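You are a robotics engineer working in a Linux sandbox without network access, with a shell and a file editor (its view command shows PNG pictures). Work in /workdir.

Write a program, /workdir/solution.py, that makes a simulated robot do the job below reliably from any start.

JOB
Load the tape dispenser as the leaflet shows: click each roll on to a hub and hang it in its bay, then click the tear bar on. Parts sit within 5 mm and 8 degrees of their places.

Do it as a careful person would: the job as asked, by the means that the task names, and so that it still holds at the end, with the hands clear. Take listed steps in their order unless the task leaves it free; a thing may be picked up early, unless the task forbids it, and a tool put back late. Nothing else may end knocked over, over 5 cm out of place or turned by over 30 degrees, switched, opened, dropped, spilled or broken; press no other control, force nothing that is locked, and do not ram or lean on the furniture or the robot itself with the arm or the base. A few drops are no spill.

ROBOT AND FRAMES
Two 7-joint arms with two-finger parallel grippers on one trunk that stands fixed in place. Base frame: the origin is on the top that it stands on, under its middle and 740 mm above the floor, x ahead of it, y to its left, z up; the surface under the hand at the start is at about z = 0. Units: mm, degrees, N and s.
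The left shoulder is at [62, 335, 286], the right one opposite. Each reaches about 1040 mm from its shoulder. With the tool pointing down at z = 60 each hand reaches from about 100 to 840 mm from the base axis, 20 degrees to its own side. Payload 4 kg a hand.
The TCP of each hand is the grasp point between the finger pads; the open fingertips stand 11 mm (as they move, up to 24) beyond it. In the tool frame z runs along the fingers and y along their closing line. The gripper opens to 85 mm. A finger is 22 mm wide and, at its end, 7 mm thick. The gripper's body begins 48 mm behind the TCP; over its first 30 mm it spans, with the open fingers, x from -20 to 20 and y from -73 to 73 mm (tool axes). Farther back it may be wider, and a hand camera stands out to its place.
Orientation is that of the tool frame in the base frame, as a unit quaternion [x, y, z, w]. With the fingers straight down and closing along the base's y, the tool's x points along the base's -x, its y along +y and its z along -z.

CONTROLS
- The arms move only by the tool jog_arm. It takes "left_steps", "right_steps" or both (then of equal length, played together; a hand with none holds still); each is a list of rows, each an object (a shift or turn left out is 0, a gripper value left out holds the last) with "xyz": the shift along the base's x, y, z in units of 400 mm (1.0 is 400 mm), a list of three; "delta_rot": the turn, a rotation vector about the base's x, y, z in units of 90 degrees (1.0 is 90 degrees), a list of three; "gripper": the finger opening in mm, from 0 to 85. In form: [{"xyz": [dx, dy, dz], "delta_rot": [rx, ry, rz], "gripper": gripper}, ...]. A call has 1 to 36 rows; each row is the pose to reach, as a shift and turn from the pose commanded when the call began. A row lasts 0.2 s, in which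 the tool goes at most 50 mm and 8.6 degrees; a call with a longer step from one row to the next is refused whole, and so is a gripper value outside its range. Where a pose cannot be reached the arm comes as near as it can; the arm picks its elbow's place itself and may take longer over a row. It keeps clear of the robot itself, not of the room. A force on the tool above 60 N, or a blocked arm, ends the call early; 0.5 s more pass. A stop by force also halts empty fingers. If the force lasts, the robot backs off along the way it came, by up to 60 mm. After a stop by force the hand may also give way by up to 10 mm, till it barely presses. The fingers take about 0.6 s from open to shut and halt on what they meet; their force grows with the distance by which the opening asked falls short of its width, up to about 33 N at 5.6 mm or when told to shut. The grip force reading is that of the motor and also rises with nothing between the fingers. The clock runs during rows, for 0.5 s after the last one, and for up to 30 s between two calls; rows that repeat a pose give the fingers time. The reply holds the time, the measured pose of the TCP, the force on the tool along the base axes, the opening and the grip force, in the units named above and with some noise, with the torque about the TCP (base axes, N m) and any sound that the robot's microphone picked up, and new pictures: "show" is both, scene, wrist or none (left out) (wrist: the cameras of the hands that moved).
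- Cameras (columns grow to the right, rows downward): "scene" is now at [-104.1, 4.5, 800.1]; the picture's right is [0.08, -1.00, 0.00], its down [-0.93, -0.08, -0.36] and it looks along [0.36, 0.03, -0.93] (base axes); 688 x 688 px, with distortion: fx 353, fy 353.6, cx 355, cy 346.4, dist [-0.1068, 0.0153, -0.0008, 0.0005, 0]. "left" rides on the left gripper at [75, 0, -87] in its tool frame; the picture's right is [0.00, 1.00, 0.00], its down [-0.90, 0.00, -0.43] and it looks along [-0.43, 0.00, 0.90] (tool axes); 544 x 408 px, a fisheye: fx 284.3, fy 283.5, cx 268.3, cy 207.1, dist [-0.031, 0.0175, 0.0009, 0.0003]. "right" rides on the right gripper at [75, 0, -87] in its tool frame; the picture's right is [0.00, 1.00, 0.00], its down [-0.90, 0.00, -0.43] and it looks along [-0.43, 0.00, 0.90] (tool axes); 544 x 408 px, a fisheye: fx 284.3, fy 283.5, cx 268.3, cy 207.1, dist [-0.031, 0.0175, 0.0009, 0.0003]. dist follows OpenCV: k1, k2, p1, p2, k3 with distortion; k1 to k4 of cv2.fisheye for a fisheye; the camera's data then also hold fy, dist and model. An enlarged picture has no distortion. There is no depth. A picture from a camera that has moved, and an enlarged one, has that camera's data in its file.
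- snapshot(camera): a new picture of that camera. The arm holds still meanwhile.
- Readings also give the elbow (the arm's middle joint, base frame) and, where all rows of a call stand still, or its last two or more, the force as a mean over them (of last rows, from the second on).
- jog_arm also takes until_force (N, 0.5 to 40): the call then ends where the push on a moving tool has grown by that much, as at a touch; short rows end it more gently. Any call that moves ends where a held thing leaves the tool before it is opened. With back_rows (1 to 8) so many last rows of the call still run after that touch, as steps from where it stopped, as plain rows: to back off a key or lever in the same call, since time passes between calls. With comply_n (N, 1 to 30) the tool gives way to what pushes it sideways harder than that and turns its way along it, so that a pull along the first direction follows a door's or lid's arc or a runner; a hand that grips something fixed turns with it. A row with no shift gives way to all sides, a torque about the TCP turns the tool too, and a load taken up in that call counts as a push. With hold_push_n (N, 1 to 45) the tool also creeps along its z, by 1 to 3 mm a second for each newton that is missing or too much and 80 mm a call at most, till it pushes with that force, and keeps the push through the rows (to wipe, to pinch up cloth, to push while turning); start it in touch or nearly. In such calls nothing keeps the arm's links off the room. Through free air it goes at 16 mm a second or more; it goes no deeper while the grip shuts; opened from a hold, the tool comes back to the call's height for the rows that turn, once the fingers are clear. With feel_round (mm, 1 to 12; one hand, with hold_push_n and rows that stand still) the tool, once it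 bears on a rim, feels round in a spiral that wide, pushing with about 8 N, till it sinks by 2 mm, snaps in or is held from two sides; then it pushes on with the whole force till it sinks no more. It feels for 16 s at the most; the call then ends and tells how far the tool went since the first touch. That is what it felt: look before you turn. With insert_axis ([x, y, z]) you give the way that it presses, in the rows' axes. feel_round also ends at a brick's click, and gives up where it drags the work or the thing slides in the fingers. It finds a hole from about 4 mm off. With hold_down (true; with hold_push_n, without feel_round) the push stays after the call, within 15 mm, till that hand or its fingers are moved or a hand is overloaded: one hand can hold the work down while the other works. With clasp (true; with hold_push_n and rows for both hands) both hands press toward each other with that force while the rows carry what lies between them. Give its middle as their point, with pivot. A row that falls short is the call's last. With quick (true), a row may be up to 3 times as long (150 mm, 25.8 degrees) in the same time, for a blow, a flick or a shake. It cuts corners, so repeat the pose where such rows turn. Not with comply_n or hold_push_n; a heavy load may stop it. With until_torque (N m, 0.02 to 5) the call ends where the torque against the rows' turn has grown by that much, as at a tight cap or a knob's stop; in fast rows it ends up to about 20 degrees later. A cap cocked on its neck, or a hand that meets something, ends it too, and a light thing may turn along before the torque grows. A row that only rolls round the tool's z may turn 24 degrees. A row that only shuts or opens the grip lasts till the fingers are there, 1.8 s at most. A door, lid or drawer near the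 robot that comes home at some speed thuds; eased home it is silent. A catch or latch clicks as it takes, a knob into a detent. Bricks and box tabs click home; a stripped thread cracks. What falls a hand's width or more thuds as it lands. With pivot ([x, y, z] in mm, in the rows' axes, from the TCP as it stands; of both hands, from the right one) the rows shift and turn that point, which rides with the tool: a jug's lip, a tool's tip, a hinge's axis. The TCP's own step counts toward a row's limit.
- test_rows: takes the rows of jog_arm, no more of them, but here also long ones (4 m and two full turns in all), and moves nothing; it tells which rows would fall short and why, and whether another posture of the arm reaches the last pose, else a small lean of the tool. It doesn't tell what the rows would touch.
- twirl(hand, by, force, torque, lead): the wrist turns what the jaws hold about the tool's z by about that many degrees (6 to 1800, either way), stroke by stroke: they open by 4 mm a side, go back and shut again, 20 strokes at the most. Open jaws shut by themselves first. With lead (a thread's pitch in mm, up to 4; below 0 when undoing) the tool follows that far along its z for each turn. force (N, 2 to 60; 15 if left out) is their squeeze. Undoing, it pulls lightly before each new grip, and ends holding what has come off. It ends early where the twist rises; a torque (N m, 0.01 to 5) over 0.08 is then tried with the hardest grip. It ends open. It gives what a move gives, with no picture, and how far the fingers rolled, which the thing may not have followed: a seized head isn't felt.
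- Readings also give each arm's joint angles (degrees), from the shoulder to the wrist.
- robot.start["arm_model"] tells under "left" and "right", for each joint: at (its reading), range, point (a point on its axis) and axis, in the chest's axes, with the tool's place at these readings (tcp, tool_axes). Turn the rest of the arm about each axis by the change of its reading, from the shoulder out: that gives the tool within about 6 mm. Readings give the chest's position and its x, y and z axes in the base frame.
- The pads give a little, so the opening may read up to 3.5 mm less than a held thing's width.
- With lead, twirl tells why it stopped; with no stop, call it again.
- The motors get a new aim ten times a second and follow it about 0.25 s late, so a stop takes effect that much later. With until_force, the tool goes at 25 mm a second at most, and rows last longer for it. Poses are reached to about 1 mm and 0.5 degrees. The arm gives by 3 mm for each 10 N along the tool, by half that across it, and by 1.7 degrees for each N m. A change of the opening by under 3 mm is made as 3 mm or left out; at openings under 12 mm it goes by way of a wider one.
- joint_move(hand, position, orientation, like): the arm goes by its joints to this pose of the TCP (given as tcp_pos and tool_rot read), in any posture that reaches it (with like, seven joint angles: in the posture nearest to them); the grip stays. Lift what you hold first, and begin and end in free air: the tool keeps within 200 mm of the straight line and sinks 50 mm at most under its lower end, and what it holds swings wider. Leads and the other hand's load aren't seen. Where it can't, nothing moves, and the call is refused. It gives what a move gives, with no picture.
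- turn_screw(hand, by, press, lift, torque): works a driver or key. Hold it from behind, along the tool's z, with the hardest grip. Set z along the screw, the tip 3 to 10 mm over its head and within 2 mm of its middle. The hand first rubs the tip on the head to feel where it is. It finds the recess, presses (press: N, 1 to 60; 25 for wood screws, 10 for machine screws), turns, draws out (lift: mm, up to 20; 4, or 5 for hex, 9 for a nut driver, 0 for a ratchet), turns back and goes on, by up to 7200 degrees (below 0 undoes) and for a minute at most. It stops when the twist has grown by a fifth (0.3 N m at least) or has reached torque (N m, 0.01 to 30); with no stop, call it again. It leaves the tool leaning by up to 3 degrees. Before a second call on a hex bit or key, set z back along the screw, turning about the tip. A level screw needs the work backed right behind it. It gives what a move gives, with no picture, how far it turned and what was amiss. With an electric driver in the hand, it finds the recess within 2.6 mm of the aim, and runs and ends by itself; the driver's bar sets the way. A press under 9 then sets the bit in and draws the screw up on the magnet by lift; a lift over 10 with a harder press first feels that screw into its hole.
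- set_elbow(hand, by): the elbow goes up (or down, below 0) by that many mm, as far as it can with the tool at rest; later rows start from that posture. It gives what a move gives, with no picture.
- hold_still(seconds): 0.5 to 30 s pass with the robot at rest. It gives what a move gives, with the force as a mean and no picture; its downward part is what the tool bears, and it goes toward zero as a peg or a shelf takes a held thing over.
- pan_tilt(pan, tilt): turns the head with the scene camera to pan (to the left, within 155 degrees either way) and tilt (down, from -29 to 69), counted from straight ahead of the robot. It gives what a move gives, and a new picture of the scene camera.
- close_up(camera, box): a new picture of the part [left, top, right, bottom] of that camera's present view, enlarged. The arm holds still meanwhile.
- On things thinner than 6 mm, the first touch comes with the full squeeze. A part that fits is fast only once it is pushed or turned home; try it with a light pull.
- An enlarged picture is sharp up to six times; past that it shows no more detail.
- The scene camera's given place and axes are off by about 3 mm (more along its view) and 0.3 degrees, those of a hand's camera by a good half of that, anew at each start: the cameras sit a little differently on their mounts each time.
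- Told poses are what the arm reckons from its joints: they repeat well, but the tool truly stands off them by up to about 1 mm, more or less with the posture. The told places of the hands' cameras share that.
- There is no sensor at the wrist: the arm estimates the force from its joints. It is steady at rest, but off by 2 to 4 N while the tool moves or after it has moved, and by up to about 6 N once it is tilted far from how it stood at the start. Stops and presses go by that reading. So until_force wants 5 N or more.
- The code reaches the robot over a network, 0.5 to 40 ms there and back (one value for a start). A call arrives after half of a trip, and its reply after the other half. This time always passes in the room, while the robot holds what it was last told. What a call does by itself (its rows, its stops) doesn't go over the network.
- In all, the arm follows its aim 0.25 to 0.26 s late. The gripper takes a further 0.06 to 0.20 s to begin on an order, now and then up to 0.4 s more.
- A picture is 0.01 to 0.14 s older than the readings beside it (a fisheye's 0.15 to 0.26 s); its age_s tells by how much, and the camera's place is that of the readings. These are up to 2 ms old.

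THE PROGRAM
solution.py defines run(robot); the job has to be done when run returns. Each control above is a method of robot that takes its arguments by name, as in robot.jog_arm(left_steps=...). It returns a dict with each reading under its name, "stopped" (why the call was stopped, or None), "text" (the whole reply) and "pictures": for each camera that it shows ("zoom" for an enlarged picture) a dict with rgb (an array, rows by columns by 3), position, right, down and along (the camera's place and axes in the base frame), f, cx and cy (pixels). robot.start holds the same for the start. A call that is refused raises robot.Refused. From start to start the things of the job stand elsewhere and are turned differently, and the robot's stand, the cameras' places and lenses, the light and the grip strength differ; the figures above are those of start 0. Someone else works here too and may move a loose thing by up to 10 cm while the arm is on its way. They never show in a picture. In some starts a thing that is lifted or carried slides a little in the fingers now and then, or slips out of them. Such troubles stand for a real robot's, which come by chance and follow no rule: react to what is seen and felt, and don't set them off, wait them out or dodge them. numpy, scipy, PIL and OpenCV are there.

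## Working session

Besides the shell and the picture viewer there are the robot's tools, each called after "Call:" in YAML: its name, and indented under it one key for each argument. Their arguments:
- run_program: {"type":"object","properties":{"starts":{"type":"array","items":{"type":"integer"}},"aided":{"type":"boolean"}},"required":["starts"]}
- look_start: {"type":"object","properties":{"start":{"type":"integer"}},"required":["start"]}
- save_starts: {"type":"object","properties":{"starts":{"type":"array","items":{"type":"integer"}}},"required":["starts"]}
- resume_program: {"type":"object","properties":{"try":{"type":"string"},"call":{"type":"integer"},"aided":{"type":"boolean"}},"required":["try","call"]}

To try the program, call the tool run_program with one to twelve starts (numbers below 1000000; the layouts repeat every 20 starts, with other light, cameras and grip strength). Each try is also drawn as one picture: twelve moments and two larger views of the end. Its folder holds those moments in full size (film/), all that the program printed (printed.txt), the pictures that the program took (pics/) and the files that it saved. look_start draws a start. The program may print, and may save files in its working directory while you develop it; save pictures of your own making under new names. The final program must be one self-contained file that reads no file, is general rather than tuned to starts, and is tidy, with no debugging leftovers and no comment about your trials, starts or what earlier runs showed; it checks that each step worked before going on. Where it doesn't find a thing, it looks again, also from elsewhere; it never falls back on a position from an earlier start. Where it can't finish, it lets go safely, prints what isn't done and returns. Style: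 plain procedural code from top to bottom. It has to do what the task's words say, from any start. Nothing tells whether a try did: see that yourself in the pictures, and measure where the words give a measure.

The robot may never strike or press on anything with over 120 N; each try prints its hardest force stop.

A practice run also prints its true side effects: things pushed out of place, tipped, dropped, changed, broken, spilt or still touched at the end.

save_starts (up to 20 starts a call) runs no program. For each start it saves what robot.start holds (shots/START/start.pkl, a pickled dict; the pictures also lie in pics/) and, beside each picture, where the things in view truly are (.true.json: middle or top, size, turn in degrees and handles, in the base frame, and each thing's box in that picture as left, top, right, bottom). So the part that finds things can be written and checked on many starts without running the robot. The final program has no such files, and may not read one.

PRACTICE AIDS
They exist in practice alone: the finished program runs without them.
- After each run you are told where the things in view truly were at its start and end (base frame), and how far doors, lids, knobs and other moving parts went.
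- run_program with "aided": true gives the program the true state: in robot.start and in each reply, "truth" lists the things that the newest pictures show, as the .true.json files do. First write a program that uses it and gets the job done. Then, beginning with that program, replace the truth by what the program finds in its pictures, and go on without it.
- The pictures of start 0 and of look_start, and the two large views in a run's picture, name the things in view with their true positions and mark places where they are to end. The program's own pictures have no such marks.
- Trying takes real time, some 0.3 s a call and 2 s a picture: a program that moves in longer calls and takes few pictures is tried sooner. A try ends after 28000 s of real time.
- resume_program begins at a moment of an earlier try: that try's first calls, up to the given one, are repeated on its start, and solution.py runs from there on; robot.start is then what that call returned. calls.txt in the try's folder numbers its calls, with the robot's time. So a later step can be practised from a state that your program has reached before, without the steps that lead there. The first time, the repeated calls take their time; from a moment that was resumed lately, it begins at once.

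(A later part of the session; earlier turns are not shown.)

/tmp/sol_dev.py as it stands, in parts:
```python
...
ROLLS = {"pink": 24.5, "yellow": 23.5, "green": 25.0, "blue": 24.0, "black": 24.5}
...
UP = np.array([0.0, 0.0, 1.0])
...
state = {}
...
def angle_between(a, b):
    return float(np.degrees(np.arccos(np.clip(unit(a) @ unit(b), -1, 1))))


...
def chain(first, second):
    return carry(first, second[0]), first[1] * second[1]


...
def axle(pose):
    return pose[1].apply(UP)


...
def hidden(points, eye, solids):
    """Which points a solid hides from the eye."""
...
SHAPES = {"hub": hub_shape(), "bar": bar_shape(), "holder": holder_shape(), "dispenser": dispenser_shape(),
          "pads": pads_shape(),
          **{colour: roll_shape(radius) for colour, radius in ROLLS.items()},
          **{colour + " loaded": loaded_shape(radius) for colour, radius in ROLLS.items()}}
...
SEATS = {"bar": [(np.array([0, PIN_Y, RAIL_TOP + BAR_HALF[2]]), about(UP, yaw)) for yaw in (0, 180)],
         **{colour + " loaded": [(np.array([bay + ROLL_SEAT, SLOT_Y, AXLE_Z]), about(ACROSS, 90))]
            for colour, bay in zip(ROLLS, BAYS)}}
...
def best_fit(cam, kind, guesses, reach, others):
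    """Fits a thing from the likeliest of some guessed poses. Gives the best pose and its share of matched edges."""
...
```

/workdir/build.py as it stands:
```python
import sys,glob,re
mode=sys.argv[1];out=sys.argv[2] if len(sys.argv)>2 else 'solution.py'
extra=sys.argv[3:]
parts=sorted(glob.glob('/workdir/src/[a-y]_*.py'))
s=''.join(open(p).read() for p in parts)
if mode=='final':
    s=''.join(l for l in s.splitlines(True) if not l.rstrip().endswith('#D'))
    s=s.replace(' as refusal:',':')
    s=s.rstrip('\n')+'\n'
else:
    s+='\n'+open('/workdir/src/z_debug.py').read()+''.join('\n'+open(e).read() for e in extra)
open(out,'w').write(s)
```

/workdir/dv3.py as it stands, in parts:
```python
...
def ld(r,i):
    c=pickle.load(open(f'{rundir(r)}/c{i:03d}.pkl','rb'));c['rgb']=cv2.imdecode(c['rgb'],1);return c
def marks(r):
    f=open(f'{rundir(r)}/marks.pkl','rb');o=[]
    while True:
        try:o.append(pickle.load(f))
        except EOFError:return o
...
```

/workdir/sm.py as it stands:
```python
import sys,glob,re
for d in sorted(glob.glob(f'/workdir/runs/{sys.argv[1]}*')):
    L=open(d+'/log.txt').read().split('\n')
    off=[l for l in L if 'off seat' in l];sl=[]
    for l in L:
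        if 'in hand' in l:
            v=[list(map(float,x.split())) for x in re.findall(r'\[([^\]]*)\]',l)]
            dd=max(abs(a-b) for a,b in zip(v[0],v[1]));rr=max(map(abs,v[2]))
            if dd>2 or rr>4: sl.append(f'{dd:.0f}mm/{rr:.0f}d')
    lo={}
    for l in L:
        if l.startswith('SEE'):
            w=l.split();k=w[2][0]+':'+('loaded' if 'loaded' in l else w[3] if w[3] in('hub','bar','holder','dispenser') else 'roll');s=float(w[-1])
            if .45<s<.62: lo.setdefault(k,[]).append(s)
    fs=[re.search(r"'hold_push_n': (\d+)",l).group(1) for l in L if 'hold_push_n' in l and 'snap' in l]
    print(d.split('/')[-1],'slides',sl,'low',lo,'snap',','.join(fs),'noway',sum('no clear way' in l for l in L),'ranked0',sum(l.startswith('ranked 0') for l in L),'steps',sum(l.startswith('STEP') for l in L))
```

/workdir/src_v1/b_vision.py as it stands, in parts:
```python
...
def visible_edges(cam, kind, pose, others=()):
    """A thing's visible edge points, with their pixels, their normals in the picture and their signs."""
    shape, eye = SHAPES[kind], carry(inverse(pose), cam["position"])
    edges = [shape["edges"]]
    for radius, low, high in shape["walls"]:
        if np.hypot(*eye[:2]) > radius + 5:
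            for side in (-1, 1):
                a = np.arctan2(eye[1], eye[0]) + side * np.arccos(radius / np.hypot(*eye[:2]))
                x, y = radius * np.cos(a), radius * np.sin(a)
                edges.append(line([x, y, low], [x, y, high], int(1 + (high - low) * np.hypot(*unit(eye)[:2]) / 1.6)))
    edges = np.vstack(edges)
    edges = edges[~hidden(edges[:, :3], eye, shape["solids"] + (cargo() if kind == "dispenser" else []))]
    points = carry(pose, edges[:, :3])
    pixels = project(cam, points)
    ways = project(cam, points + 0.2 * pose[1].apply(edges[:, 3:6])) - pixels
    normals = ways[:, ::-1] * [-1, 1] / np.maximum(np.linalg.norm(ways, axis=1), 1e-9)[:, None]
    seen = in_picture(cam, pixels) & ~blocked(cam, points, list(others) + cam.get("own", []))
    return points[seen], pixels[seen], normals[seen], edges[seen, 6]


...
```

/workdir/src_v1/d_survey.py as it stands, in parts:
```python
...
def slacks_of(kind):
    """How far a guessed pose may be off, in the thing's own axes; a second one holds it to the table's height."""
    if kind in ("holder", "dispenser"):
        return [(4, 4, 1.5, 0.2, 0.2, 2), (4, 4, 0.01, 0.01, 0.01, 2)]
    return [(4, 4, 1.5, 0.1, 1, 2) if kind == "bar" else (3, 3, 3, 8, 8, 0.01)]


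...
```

```bash
cd /workdir && sed -n 300,363p src/c_robot.py; python3 sm.py 017; ls runs/017_start35 | head -20; cat t7.py; cat dv3.py; ls start0/pics
```

```text
    places, turns = np.array([p[0] for p in poses]), np.array([p[1].as_matrix() for p in poses])
    fingers = np.vstack([fill(gripper_boxes(opening)[:4], 7) for opening in openings])
    gaps = np.sort(clearance(placed(fingers, places, turns)), 1)[:, [0, 10, 40]]
    body_gap = clearance(placed(fill(gripper_boxes(max(openings))[4:], 14), places, turns)).min(1)
    return np.where((gaps[:, 0] > 1.0) & (body_gap > 5), (12 / (gaps + 1)).sum(1) + 150 / (body_gap + 1), np.inf)


def slant_cost(poses):
    """What a slanted tool costs; infinite where it leans too far or its fingers don't close on the level."""
    axes = np.array([pose[1].as_matrix()[2] for pose in poses])
    lean, roll = np.degrees(np.arccos(np.clip(-axes[:, 2], -1, 1))), np.degrees(np.arcsin(np.minimum(abs(axes[:, 1]), 1)))
    return np.where((lean < 57) & (roll < 13), lean / 12 + roll / 2, np.inf)


def rank_poses(poses, costs, openings, rise, most=200):
    """Ranks tool poses, with their costs for each hand, by how well it can come down on them from rise mm above.

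    Gives rows (cost, hand, index of the pose, joint angles above it), the best first."""
    places, turns = np.array([p[0] for p in poses]), np.array([p[1].as_matrix() for p in poses])
    shared = slant_cost(poses)
    level = np.flatnonzero(np.isfinite(shared))
    if len(level):
        shared[level] += tightness([poses[i] for i in level], openings)
    ranked = []
    for hand in costs:
        total = shared + costs[hand]
        chosen = np.argsort(total)[:min(most, np.isfinite(total).sum())]
        if len(chosen) == 0:
            continue
        guess = np.stack([first_guess(hand, places[chosen], turns[chosen], out) for out in (-15, 25, 60)], 1)
        chosen = np.repeat(chosen, 3)
        low, low_reached = solve_angles(hand, places[chosen], turns[chosen], guess.reshape(-1, 7), 22)
        high, high_reached = solve_angles(hand, places[chosen] + UP * rise, turns[chosen], low, 7)
        other = REST_ANGLES[other_hand(hand)]
        total = total[chosen] + np.maximum(posture_cost(hand, low, other), posture_cost(hand, high, other))
        total += abs(high - joint_angles(hand)).max(1) / 60
        total[~(low_reached & high_reached) | (abs(high - low).max(1) > 45)] = np.inf
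        ranked += [(total[i], hand, chosen[i], high[i]) for i in np.flatnonzero(np.isfinite(total))]
    return sorted(ranked, key=lambda row: row[0])


def come_above(poses, costs, openings, rise, leave_out=()):
    """Brings a hand rise mm above the best of some tool poses. Gives the hand and the pose's index."""
    map_obstacles(leave_out)
    ranked = rank_poses(poses, costs, openings, rise)
    note("ranked", len(ranked), [(round(float(c), 1), h, int(i)) for c, h, i, _ in ranked[:3]], ranked[0][3].round() if ranked else "")  #D
    tried = []
    for _, hand, index, angles in ranked:
        if any(hand == h and abs(angles - a).max() < 15 for h, a in tried):
            continue
        tried.append((hand, angles))
        park(other_hand(hand))
        map_obstacles()
        if travel(hand, raised(poses[index], rise), angles):
            drop = list((poses[index][0] - tool_pose(hand)[0]) / 400)
            reply = state["robot"].test_rows(**{hand + "_steps": [{"xyz": drop}]})
            if not any("fall short" in key for key in reply):
                return hand, index
            note("short", reply["text"])  #D
        if len(tried) > 12:
            break
    raise NoWay("no hand can get there")


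017_start33 slides [] low {} snap 18,26,18,18,26,18 noway 2 ranked0 0 steps 39
017_start34 slides [] low {'c:loaded': [0.51]} snap 18,18,18,18,18,26 noway 0 ranked0 0 steps 38
017_start35 slides ['4mm/0d'] low {'c:hub': [0.61], 'l:loaded': [0.58, 0.57]} snap 18,26,26,26,18,18 noway 1 ranked0 0 steps 38
017_start36 slides [] low {'c:loaded': [0.61]} snap 26,26,18,26,26,18 noway 2 ranked0 0 steps 38
017_start37 slides [] low {} snap 26,26,18,26,18,18 noway 1 ranked0 0 steps 38
017_start43 slides [] low {} snap 26,26,18,26,26,26 noway 1 ranked0 0 steps 38
017_start46 slides [] low {'c:loaded': [0.49, 0.61]} snap 18,18,18,26,18,26 noway 0 ranked0 0 steps 38
017_start48 slides ['4mm/0d'] low {} snap 18,18,26,18,26,18 noway 2 ranked0 0 steps 38
017_start50 slides [] low {} snap 18,18,18,26,26,26 noway 4 ranked0 0 steps 38
017_start52 slides ['4mm/0d'] low {'l:loaded': [0.55], 'c:hub': [0.5], 'c:loaded': [0.6]} snap 18,18,18,26,26,18 noway 0 ranked0 0 steps 40
c001.pkl
c002.pkl
c003.pkl
c004.pkl
c005.pkl
c006.pkl
c007.pkl
c008.pkl
c009.pkl
c010.pkl
c011.pkl
c012.pkl
c013.pkl
c014.pkl
c015.pkl
c016.pkl
c017.pkl
c018.pkl
c019.pkl
c020.pkl
exec(open('dv3.py').read().split("if __name__")[0])
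import collections,time
from multiprocessing import Pool
def job(run):
    out=[];ms=marks(run);n=int(run.split('start')[1])
    for k,m in enumerate(ms):
        if m[1]!='confirm':break
        c=ld(run,m[0]);kind=m[2];state.update(things=[],placed=set(),held=None)
        if kind=='hub' and m[4]>.3:
            t=time.time();p,s=fit_round(c,kind,[(on_level(c,m[3][0],18.5)+[2,-2,0],LEVEL)],10,[])
            out.append(f'{angle_between(axle(p),UP):.0f}:{s:.2f}')
        if kind=='dispenser':
            for fl in (LEVEL,about(UP,180)):
                g=chain(m[3],(2*SLOT_Y*ACROSS*(fl.magnitude()>1),fl));g=(g[0]*[1,1,0],g[1])
                rail = line([-100, -48, 12], [100, -48, 12], 40)[:, :3]
                p,s=best_fit(c,kind,[g],3,[]);out.append(f"D{p[1].as_euler('ZYX',degrees=True)[0]:.0f}:{s:.2f}:{sample(smooth(c), project(c, carry(p, rail))[None]).mean():.0f}")
    return run,out
runs=[os.path.basename(r) for r in sorted(glob.glob('runs/01[56]*'))]
for r,o in Pool(2).map(job,runs):print(r,*o)
import pickle,glob,sys,json,os,subprocess
import numpy as np,cv2
from PIL import Image
subprocess.run('python3 /workdir/build.py dev /tmp/sol_dev.py',shell=True)
exec(open('/tmp/sol_dev.py').read())
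def note(*a): 
    if state.get('verbose'): print(*[round(x,2) if isinstance(x,float) else x for x in a])
def mark(tag,cam,kind,pose,share,others=()): note('SEE',tag,kind,pose_text(pose),share)
def keep(c): return c
state.update(things=[],held=None,placed=set())
def rundir(r):
    g=sorted(glob.glob(f'/workdir/runs/{r}*'));return g[0]
def ld(r,i):
    c=pickle.load(open(f'{rundir(r)}/c{i:03d}.pkl','rb'));c['rgb']=cv2.imdecode(c['rgb'],1);return c
def marks(r):
    f=open(f'{rundir(r)}/marks.pkl','rb');o=[]
    while True:
        try:o.append(pickle.load(f))
        except EOFError:return o
def overlay(c,kind,pose,s=1,im=None,col=(255,0,0),others=()):
    if im is None: im=cv2.resize(c['rgb'],None,fx=s,fy=s,interpolation=cv2.INTER_CUBIC)
    P,q,n,sg=visible_edges(c,kind,pose,others)
    for a in (q+.5)*s-.5: cv2.circle(im,tuple(np.round(a*16).astype(int)),14,col,-1,cv2.LINE_AA,4)
    return im
def sheet(ims,cols,out='/workdir/v/m.png',scale=1):
    h=max(i.shape[0] for i in ims);w=max(i.shape[1] for i in ims);M=np.zeros((h*((len(ims)+cols-1)//cols),w*cols,3),np.uint8)
    for k,i in enumerate(ims): M[k//cols*h:k//cols*h+i.shape[0],k%cols*w:k%cols*w+i.shape[1]]=i
    if scale!=1: M=cv2.resize(M,None,fx=scale,fy=scale,interpolation=cv2.INTER_AREA)
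    Image.fromarray(M).save(out)
def show(r,ids,cols=3,scale=1,over=True):
    ms=marks(r) if os.path.exists(rundir(r)+'/marks.pkl') else [];ims=[]
    for i in ids:
        c=ld(r,i);im=c['rgb'].copy();t=str(i)
        for k,m in enumerate([m for m in ms if m[0]==i]):
            if over: overlay(c,m[2],m[3],im=im,col=[(255,0,0),(0,0,255),(255,0,255)][k%3])
            t+=f' {m[1]} {m[4]:.2f}'
        cv2.putText(im,t,(4,16),0,.55,(255,255,0),2);ims.append(im)
    sheet(ims,cols,scale=scale)
if __name__=='__main__':
    ids=[]
    for a in sys.argv[4:]:
        if a=='raw':continue
        ids+=list(range(int(a.split('-')[0]),int(a.split('-')[-1])+1))
    show(sys.argv[1],ids,int(sys.argv[2]),float(sys.argv[3]),'raw' not in sys.argv)
000_left.json
000_left.png
000_right.json
000_right.png
000_scene.json
000_scene.png
```

View /workdir/start0/pics/000_scene.png

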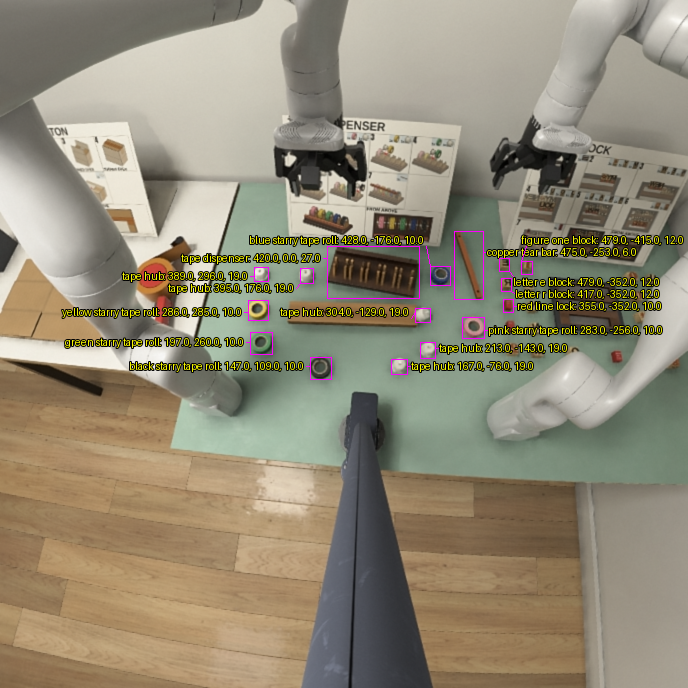

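```bash
cd /workdir && grep -n "loaded" runs/017_start35/log.txt | grep SEE | tail -32; grep -n "SEE" runs/017_start46/log.txt | tail -12; python3 dv3.py 017_start35 2 1 99 119 79 139
```

```text
125:SEE 34 held pink loaded [264.2  88.9  88.1] tilt 0.4 toward -83 yaw -15.3 share 0.93
135:SEE 36 held pink loaded [449.8  98.1  94.6] tilt 90.0 toward -84 yaw -173.9 share 0.93
143:SEE 37 locate pink loaded [449.1  98.1  46.2] tilt 90.3 toward -84 yaw -174.8 share 0.91
224:SEE 52 locate yellow loaded [264.3  89.9  29. ] tilt 0.4 toward -50 yaw 45.0 share 0.97
232:SEE 53 locate yellow loaded [264.7  89.   28.8] tilt 0.2 toward 25 yaw 45.0 share 0.98
234:SEE 54 locate yellow loaded [264.8  89.   28.7] tilt 0.2 toward 47 yaw 45.0 share 0.99
240:SEE 55 held yellow loaded [264.8  89.1  88.7] tilt 0.6 toward 30 yaw 44.9 share 0.95
249:SEE 57 held yellow loaded [455.   55.7  95.1] tilt 90.1 toward -84 yaw -174.0 share 0.94
258:SEE 58 locate yellow loaded [453.9  55.6  46.3] tilt 90.3 toward -84 yaw -174.0 share 0.86
342:SEE 73 locate green loaded [265.9  21.8  28.8] tilt 0.4 toward -146 yaw 30.3 share 0.98
350:SEE 74 locate green loaded [265.3  21.   28.5] tilt 0.2 toward 45 yaw 30.3 share 0.98
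352:SEE 75 locate green loaded [265.5  20.9  28.9] tilt 0.2 toward 58 yaw 30.3 share 0.99
358:SEE 76 held green loaded [265.3  20.7  88.3] tilt 0.3 toward 49 yaw 30.2 share 0.96
366:SEE 78 held green loaded [458.8  14.4  95.3] tilt 90.0 toward -84 yaw -173.7 share 0.91
373:SEE 79 locate green loaded [459.6  14.2  46.6] tilt 90.3 toward -84 yaw -173.9 share 0.92
454:SEE 93 locate blue loaded [265.2  19.3  27.3] tilt 0.3 toward 56 yaw 15.0 share 0.98
462:SEE 94 locate blue loaded [265.1  19.6  28.5] tilt 0.2 toward 49 yaw 15.0 share 0.98
464:SEE 95 locate blue loaded [265.4  19.8  28.6] tilt 0.2 toward 55 yaw 15.0 share 0.99
470:SEE 96 held blue loaded [265.2  19.5  88.6] tilt 0.1 toward 42 yaw 14.8 share 0.97
480:SEE 98 held blue loaded [464.4 -27.8  95.5] tilt 90.2 toward -84 yaw -174.0 share 0.93
487:SEE 99 locate blue loaded [463.7 -27.5  45.4] tilt 93.3 toward -84 yaw -173.4 share 0.58
564:SEE 113 locate black loaded [264.7  19.3  27.6] tilt 0.3 toward -5 yaw -59.7 share 0.95
572:SEE 114 locate black loaded [264.9  19.   28.5] tilt 0.2 toward 51 yaw -59.7 share 0.91
574:SEE 115 locate black loaded [264.9  19.6  28.5] tilt 0.1 toward 76 yaw -59.7 share 0.94
580:SEE 116 held black loaded [264.8  19.4  88.5] tilt 0.1 toward 88 yaw -59.7 share 0.94
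590:SEE 118 held black loaded [468.1 -69.7  95.4] tilt 89.9 toward -84 yaw 141.0 share 0.93
597:SEE 119 locate black loaded [467.8 -68.2  44.4] tilt 94.3 toward -84 yaw -84.3 share 0.57
657:SEE 133 confirm pink loaded [448.3  98.9  47.3] tilt 90.6 toward -83 yaw 86.5 share 0.93
658:SEE 134 confirm yellow loaded [453.   55.7  47.5] tilt 90.1 toward -84 yaw 41.2 share 0.94
659:SEE 135 confirm green loaded [458.9  14.5  46.6] tilt 90.1 toward -84 yaw 56.9 share 0.67
660:SEE 136 confirm blue loaded [463.1 -28.5  47.1] tilt 90.1 toward -83 yaw 35.8 share 0.72
661:SEE 137 confirm black loaded [467.4 -69.4  46.6] tilt 90.0 toward -84 yaw 13.1 share 0.68
639:SEE 124 locate bar [408.3 151.9  40.6] tilt 0.7 toward -72 yaw -87.7 share 0.93
647:SEE 125 locate bar [408.4 152.1  41.3] tilt 0.5 toward -65 yaw -87.6 share 0.89
656:SEE 126 locate bar [408.3 151.8  41.5] tilt 0.2 toward -6 yaw -87.7 share 0.9
660:SEE 128 confirm dispenser [446.9 153.7   1.4] tilt 0.3 toward 157 yaw -87.4 share 0.77
661:SEE 129 confirm holder [266.1 169.3   1.1] tilt 0.1 toward -52 yaw 90.8 share 1.0
662:SEE 130 confirm bar [408.1 152.   39.8] tilt 0.3 toward -171 yaw -87.3 share 0.99
663:SEE 131 confirm pink loaded [457.3 238.1  46.5] tilt 90.3 toward -87 yaw 51.8 share 0.75
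664:SEE 132 confirm yellow loaded [459.6 194.3  46.5] tilt 90.1 toward -87 yaw 20.4 share 0.81
665:SEE 133 confirm green loaded [461.  153.6  46.7] tilt 90.3 toward -87 yaw 51.0 share 0.79
666:SEE 134 confirm blue loaded [463.4 112.5  45.6] tilt 92.8 toward -85 yaw 89.5 share 0.49
667:SEE 135 confirm blue loaded [480.1 114.9  24.4] tilt 92.3 toward -86 yaw 4.7 share 0.61
668:SEE 136 confirm black loaded [464.2  68.7  47.3] tilt 90.7 toward -87 yaw 74.1 share 0.8Traceback (most recent call last):
  File "/workdir/dv3.py", line 44, in <module>
    show(sys.argv[1],ids,int(sys.argv[2]),float(sys.argv[3]),'raw' not in sys.argv)
    ~~~~^^^^^^^^^^^^^^^^^^^^^^^^^^^^^^^^^^^^^^^^^^^^^^^^^^^^^^^^^^^^^^^^^^^^^^^^^^^
  File "/workdir/dv3.py", line 33, in show
    c=ld(r,i);im=c['rgb'].copy();t=str(i)
  File "/workdir/dv3.py", line 14, in ld
    c=pickle.load(open(f'{rundir(r)}/c{i:03d}.pkl','rb'));c['rgb']=cv2.imdecode(c['rgb'],1);return c
                  ~~~~^^^^^^^^^^^^^^^^^^^^^^^^^^^^^^^^^^
FileNotFoundError: [Errno 2] No such file or directory: '/workdir/runs/017_start35/c139.pkl'
```

View /workdir/v/m.png

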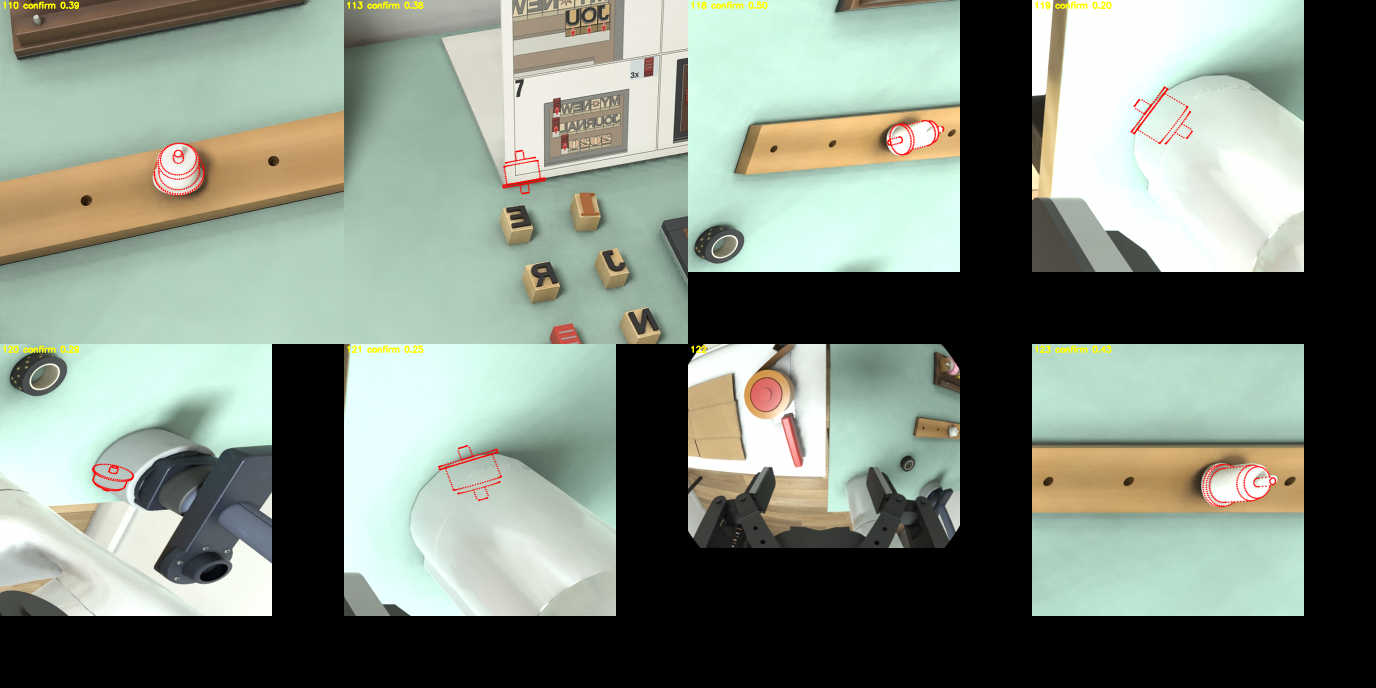

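```bash
cd /workdir && python3 dv3.py 017_start35 3 1 99 119 79 && cp v/m.png v/m1.png && python3 dv3.py 017_start46 3 0.7 134 135 133
```

```text
(no output)
```

View /workdir/v/m1.png

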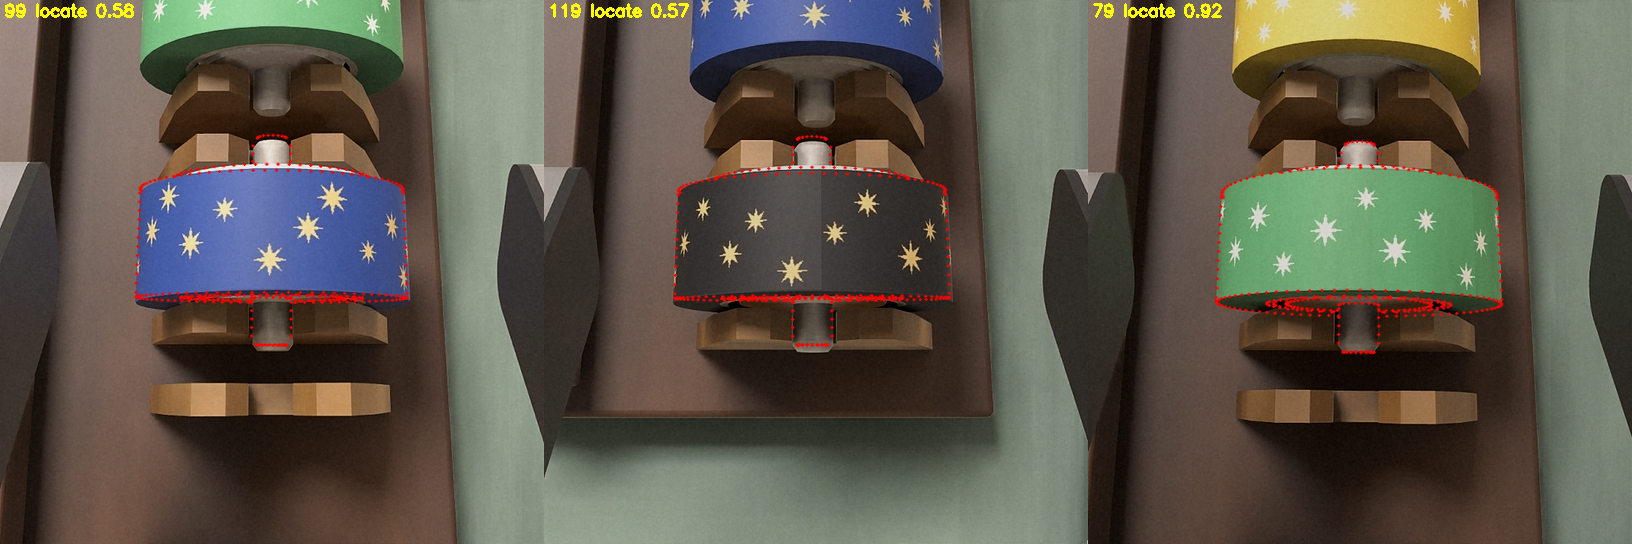

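View /workdir/v/m.png

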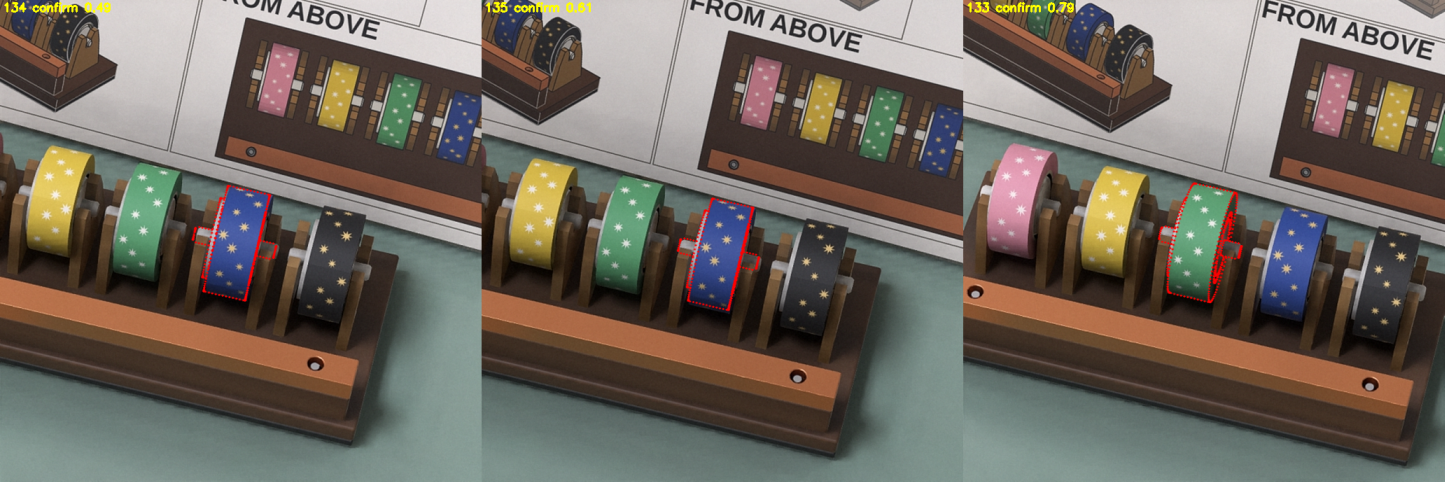

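```bash
cd /workdir && cat > t9.py <<'EOF'
exec(open('dv3.py').read().split("if __name__")[0])
import collections,time
from multiprocessing import Pool
def job(run):
    out=[];ms=marks(run);disp=None;hung=[]
    for k,m in enumerate(ms):
        kind=m[2]
        if kind=='dispenser' and m[4]>.5: disp=m[3]
        if 'loaded' in kind and m[1] in('locate','confirm') and abs(angle_between(axle(m[3]),UP)-90)<8 and m[3][0][2]>40:
            c=ld(run,m[0]);state.update(things=[],placed=set(),held=None)
            dp=(disp[0]*[1,1,0] if m[1]=='confirm' else disp[0],disp[1])
            seat=chain(dp,SEATS[kind][0])
            names=[x+' loaded' for x in ROLLS];i=names.index(kind)
            others=[(SHAPES['dispenser']['solids'],dp)]+[(SHAPES[n]['solids'],chain(dp,SEATS[n][0])) for n in names[:i]]
            p,s=best_fit(c,kind,[(seat[0]+[.5,.5,-1],seat[1])],4 if m[1]=='locate' else 10,others)
            out.append((m[1][0],m[4],s,angle_between(axle(p),axle(seat)),np.linalg.norm(p[0]-seat[0])))
    return run,out
runs=[os.path.basename(r) for r in sorted(glob.glob('runs/017*'))]
al=[]
for r,o in Pool(2).map(job,runs):
    print(r[-2:],*[f'{a}{b:.2f}>{c:.2f}/{d:.0f}/{e:.0f}' for a,b,c,d,e in o]);al+=o
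for t in 'lc': print(t,np.percentile([x[2] for x in al if x[0]==t],[0,10,50]))
EOF
python3 t9.py
python3 - <<'EOF'
import re
p='/workdir/src/b_vision.py';s=open(p).read()
s=s.replace('''    edges = np.vstack(edges)
    edges = edges[~hidden(''','''    edges = np.vstack(edges)
    if shape["walls"]:
        grazed = abs(eye[2] - edges[:, 2]) < 0.3 * np.hypot(*eye[:2])
        edges = edges[~grazed | (edges[:, 6] == 0)]
    edges = edges[~hidden(''')
open(p,'w').write(s)
EOF
python3 t9.py
```

```text
33 l0.91>0.90/0/1 l0.89>0.89/0/0 l0.89>0.87/0/1 c0.75>0.74/0/2 c0.81>0.78/0/2 c0.80>0.78/0/1 l0.89>0.90/0/1 l0.81>0.81/0/1 c0.75>0.73/0/2 c0.83>0.81/0/2 c0.80>0.80/0/1 c0.80>0.81/2/2 c0.97>0.97/0/2
34 l0.91>0.89/0/0 l0.89>0.88/0/1 l0.89>0.90/0/0 l0.90>0.89/0/1 l0.90>0.89/0/1 c0.77>0.76/0/3 c0.76>0.76/0/3 c0.77>0.80/1/2 c0.51>0.78/0/2 c0.81>0.81/1/2
35 l0.91>0.90/0/1 l0.86>0.86/0/1 l0.92>0.91/0/1 l0.58>0.62/4/1 l0.57>0.57/4/3 c0.93>0.94/1/2 c0.94>0.94/0/2 c0.67>0.64/0/2 c0.72>0.70/0/2 c0.68>0.67/0/2
36 l0.88>0.88/0/0 l0.84>0.84/0/1 l0.90>0.91/0/1 l0.85>0.85/0/1 l0.88>0.86/0/1 c0.80>0.80/0/1 c0.79>0.78/0/1 c0.81>0.82/0/1 c0.80>0.81/0/1 c0.61>0.59/0/0
37 l0.86>0.86/0/0 l0.86>0.88/0/1 l0.88>0.87/0/0 l0.86>0.87/0/1 l0.90>0.89/0/0 c0.72>0.72/0/0 c0.71>0.71/0/0 c0.89>0.90/1/0 c0.78>0.77/0/1
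43 l0.85>0.86/0/1 l0.86>0.85/0/1 l0.88>0.88/0/1 l0.88>0.89/0/1 l0.80>0.80/0/1 c0.81>0.83/0/1 c0.75>0.72/0/1 c0.80>0.79/0/1 c0.81>0.79/0/1 c0.70>0.70/0/1
46 l0.87>0.88/0/1 l0.91>0.91/0/2 l0.89>0.89/1/0 l0.91>0.89/0/1 l0.84>0.62/4/2 c0.75>0.74/0/1 c0.81>0.80/0/1 c0.79>0.79/0/1 c0.49>0.76/0/1 c0.80>0.79/1/2
48 l0.90>0.89/0/1 l0.91>0.88/0/0 l0.92>0.93/0/1 l0.89>0.89/0/1 l0.89>0.86/0/0 c0.79>0.79/0/2 c0.82>0.83/0/2 c0.79>0.80/0/2 c0.70>0.71/2/2 c0.99>0.99/1/2
50 l0.88>0.88/0/1 l0.84>0.84/0/1 l0.89>0.90/0/1 l0.90>0.92/0/1 l0.81>0.79/0/0 c0.86>0.87/0/1 c0.87>0.86/0/1 c0.83>0.84/0/2 c0.80>0.80/0/1 c0.66>0.66/1/1
52 l0.84>0.83/0/1 l0.84>0.84/0/1 l0.89>0.89/0/1 l0.55>0.54/4/1 c0.64>0.63/1/3 c0.62>0.61/4/4 c0.88>0.85/1/2 c0.95>0.95/0/3 l0.64>0.60/5/4 c0.69>0.69/0/3 c0.60>0.59/4/3 c0.90>0.89/1/2 c0.95>0.94/0/3 c0.66>0.62/0/3
l [0.54 0.77 0.88]
c [0.59 0.65 0.79]
33 l0.91>0.92/0/1 l0.89>0.91/0/0 l0.89>0.89/0/1 c0.75>0.78/0/2 c0.81>0.83/0/1 c0.80>0.87/0/1 l0.89>0.92/0/1 l0.81>0.89/0/1 c0.75>0.78/0/2 c0.83>0.85/0/2 c0.80>0.90/0/1 c0.80>0.75/2/2 c0.97>0.97/0/2
34 l0.91>0.94/0/0 l0.89>0.89/0/1 l0.89>0.91/0/0 l0.90>0.91/0/1 l0.90>0.91/0/1 c0.77>0.79/0/2 c0.76>0.78/0/3 c0.77>0.84/1/2 c0.51>0.85/0/2 c0.81>0.92/1/2
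35 l0.91>0.93/0/1 l0.86>0.92/0/1 l0.92>0.93/0/1 l0.58>0.90/0/0 l0.57>0.83/0/1 c0.93>0.93/1/2 c0.94>0.94/0/2 c0.67>0.60/0/2 c0.72>0.69/0/2 c0.68>0.67/0/2
36 l0.88>0.91/0/0 l0.84>0.88/0/1 l0.90>0.92/0/1 l0.85>0.85/0/1 l0.88>0.87/0/1 c0.80>0.82/0/1 c0.79>0.81/0/1 c0.81>0.86/0/1 c0.80>0.89/1/1 c0.61>0.70/0/0
37 l0.86>0.94/0/0 l0.86>0.96/0/1 l0.88>0.92/0/0 l0.86>0.93/0/1 l0.90>0.89/0/0 c0.72>0.75/0/0 c0.71>0.80/1/0 c0.89>0.92/1/0 c0.78>0.79/0/1
43 l0.85>0.94/0/1 l0.86>0.87/0/1 l0.88>0.89/0/1 l0.88>0.89/0/1 l0.80>0.84/0/1 c0.81>0.86/0/1 c0.75>0.75/0/1 c0.80>0.80/0/1 c0.81>0.84/0/1 c0.70>0.79/0/1
46 l0.87>0.91/0/1 l0.91>0.96/0/2 l0.89>0.91/1/0 l0.91>0.94/0/1 l0.84>0.85/0/1 c0.75>0.77/0/1 c0.81>0.83/0/1 c0.79>0.85/0/1 c0.49>0.86/0/1 c0.80>0.87/1/1
48 l0.90>0.92/0/1 l0.91>0.91/0/0 l0.92>0.94/0/1 l0.89>0.92/0/1 l0.89>0.87/0/0 c0.79>0.82/0/2 c0.82>0.87/0/2 c0.79>0.89/0/2 c0.70>0.67/2/2 c0.99>0.99/1/2
50 l0.88>0.93/0/1 l0.84>0.87/0/1 l0.89>0.92/0/1 l0.90>0.94/0/1 l0.81>0.84/0/1 c0.86>0.87/0/1 c0.87>0.86/0/1 c0.83>0.84/0/2 c0.80>0.82/0/1 c0.66>0.68/1/1
52 l0.84>0.95/0/1 l0.84>0.87/0/1 l0.89>0.92/0/1 l0.55>0.88/0/0 c0.64>0.65/1/3 c0.62>0.50/4/4 c0.88>0.85/1/2 c0.95>0.96/0/3 l0.64>0.78/0/1 c0.69>0.72/1/3 c0.60>0.51/4/4 c0.90>0.90/1/2 c0.95>0.95/0/3 c0.66>0.63/0/3
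l [0.78 0.85 0.91]
c [0.5  0.67 0.83]
```

```bash
cd /workdir && grep -n "confirm yellow loaded\|confirm pink loaded\|confirm dispenser" runs/017_start52/log.txt; python3 - <<'EOF'
p='/workdir/src/d_survey.py';s=open(p).read()
s=s.replace('''    """How far a guessed pose may be off, in the thing's own axes; a second one holds it to the table's height."""
    if kind in ("holder", "dispenser"):
        return [(4, 4, 1.5, 0.2, 0.2, 2), (4, 4, 0.01, 0.01, 0.01, 2)]
    return [(4, 4, 1.5, 0.1, 1, 2) if kind == "bar" else (3, 3, 3, 8, 8, 0.01)]
''','''    """How far a guessed pose may be off, in the thing's own axes; a second one holds its height or its tilt."""
    if kind in ("holder", "dispenser"):
        return [(4, 4, 1.5, 0.2, 0.2, 2), (4, 4, 0.01, 0.01, 0.01, 2)]
    return [(4, 4, 1.5, 0.1, 1, 2)] if kind == "bar" else [(3, 3, 3, 8, 8, 0.01), (1, 1, 1, 0.1, 0.1, 0.01)]
''')
open(p,'w').write(s)
EOF
time python3 t9.py | tail -4; python3 dv3.py 017_start52 2 1 $(grep "confirm yellow loaded" runs/017_start52/log.txt | awk '{print $2}')
```

```text
7:SEE 4 confirm dispenser [443.   15.7   4.4] tilt 0.4 toward -149 yaw -90.2 share 0.84
504:SEE 102 confirm dispenser [446.7  14.8   4.5] tilt 0.4 toward -142 yaw -90.2 share 0.77
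507:SEE 105 confirm pink loaded [463.   98.2  47.7] tilt 90.6 toward -90 yaw 62.1 share 0.64
508:SEE 106 confirm yellow loaded [463.7  56.8  46.3] tilt 93.2 toward -88 yaw 85.5 share 0.62
708:SEE 156 confirm dispenser [ 330.1 -569.1    0.2] tilt 0.0 toward -48 yaw -90.2 share 0.17
709:SEE 157 confirm dispenser [447.1  14.6   4.1] tilt 0.4 toward -135 yaw -90.2 share 0.74
712:SEE 160 confirm pink loaded [462.8  97.8  48. ] tilt 90.5 toward -90 yaw 62.9 share 0.69
713:SEE 161 confirm yellow loaded [463.7  56.5  46.2] tilt 93.2 toward -88 yaw 86.4 share 0.6
50 l0.88>0.93/0/1 l0.84>0.87/0/1 l0.89>0.92/0/1 l0.90>0.94/0/1 l0.81>0.84/0/1 c0.86>0.87/0/1 c0.87>0.86/0/1 c0.83>0.84/0/2 c0.80>0.82/0/1 c0.66>0.68/1/1
52 l0.84>0.95/0/1 l0.84>0.87/0/1 l0.89>0.92/0/1 l0.55>0.88/0/0 c0.64>0.66/1/4 c0.62>0.72/0/3 c0.88>0.85/1/2 c0.95>0.96/0/3 l0.64>0.78/0/1 c0.69>0.72/1/3 c0.60>0.75/0/3 c0.90>0.90/1/2 c0.95>0.95/0/3 c0.66>0.63/0/3
l [0.78 0.86 0.91]
c [0.6  0.7  0.83]
real	0m9.635s
user	0m17.886s
sys	0m0.498s
```

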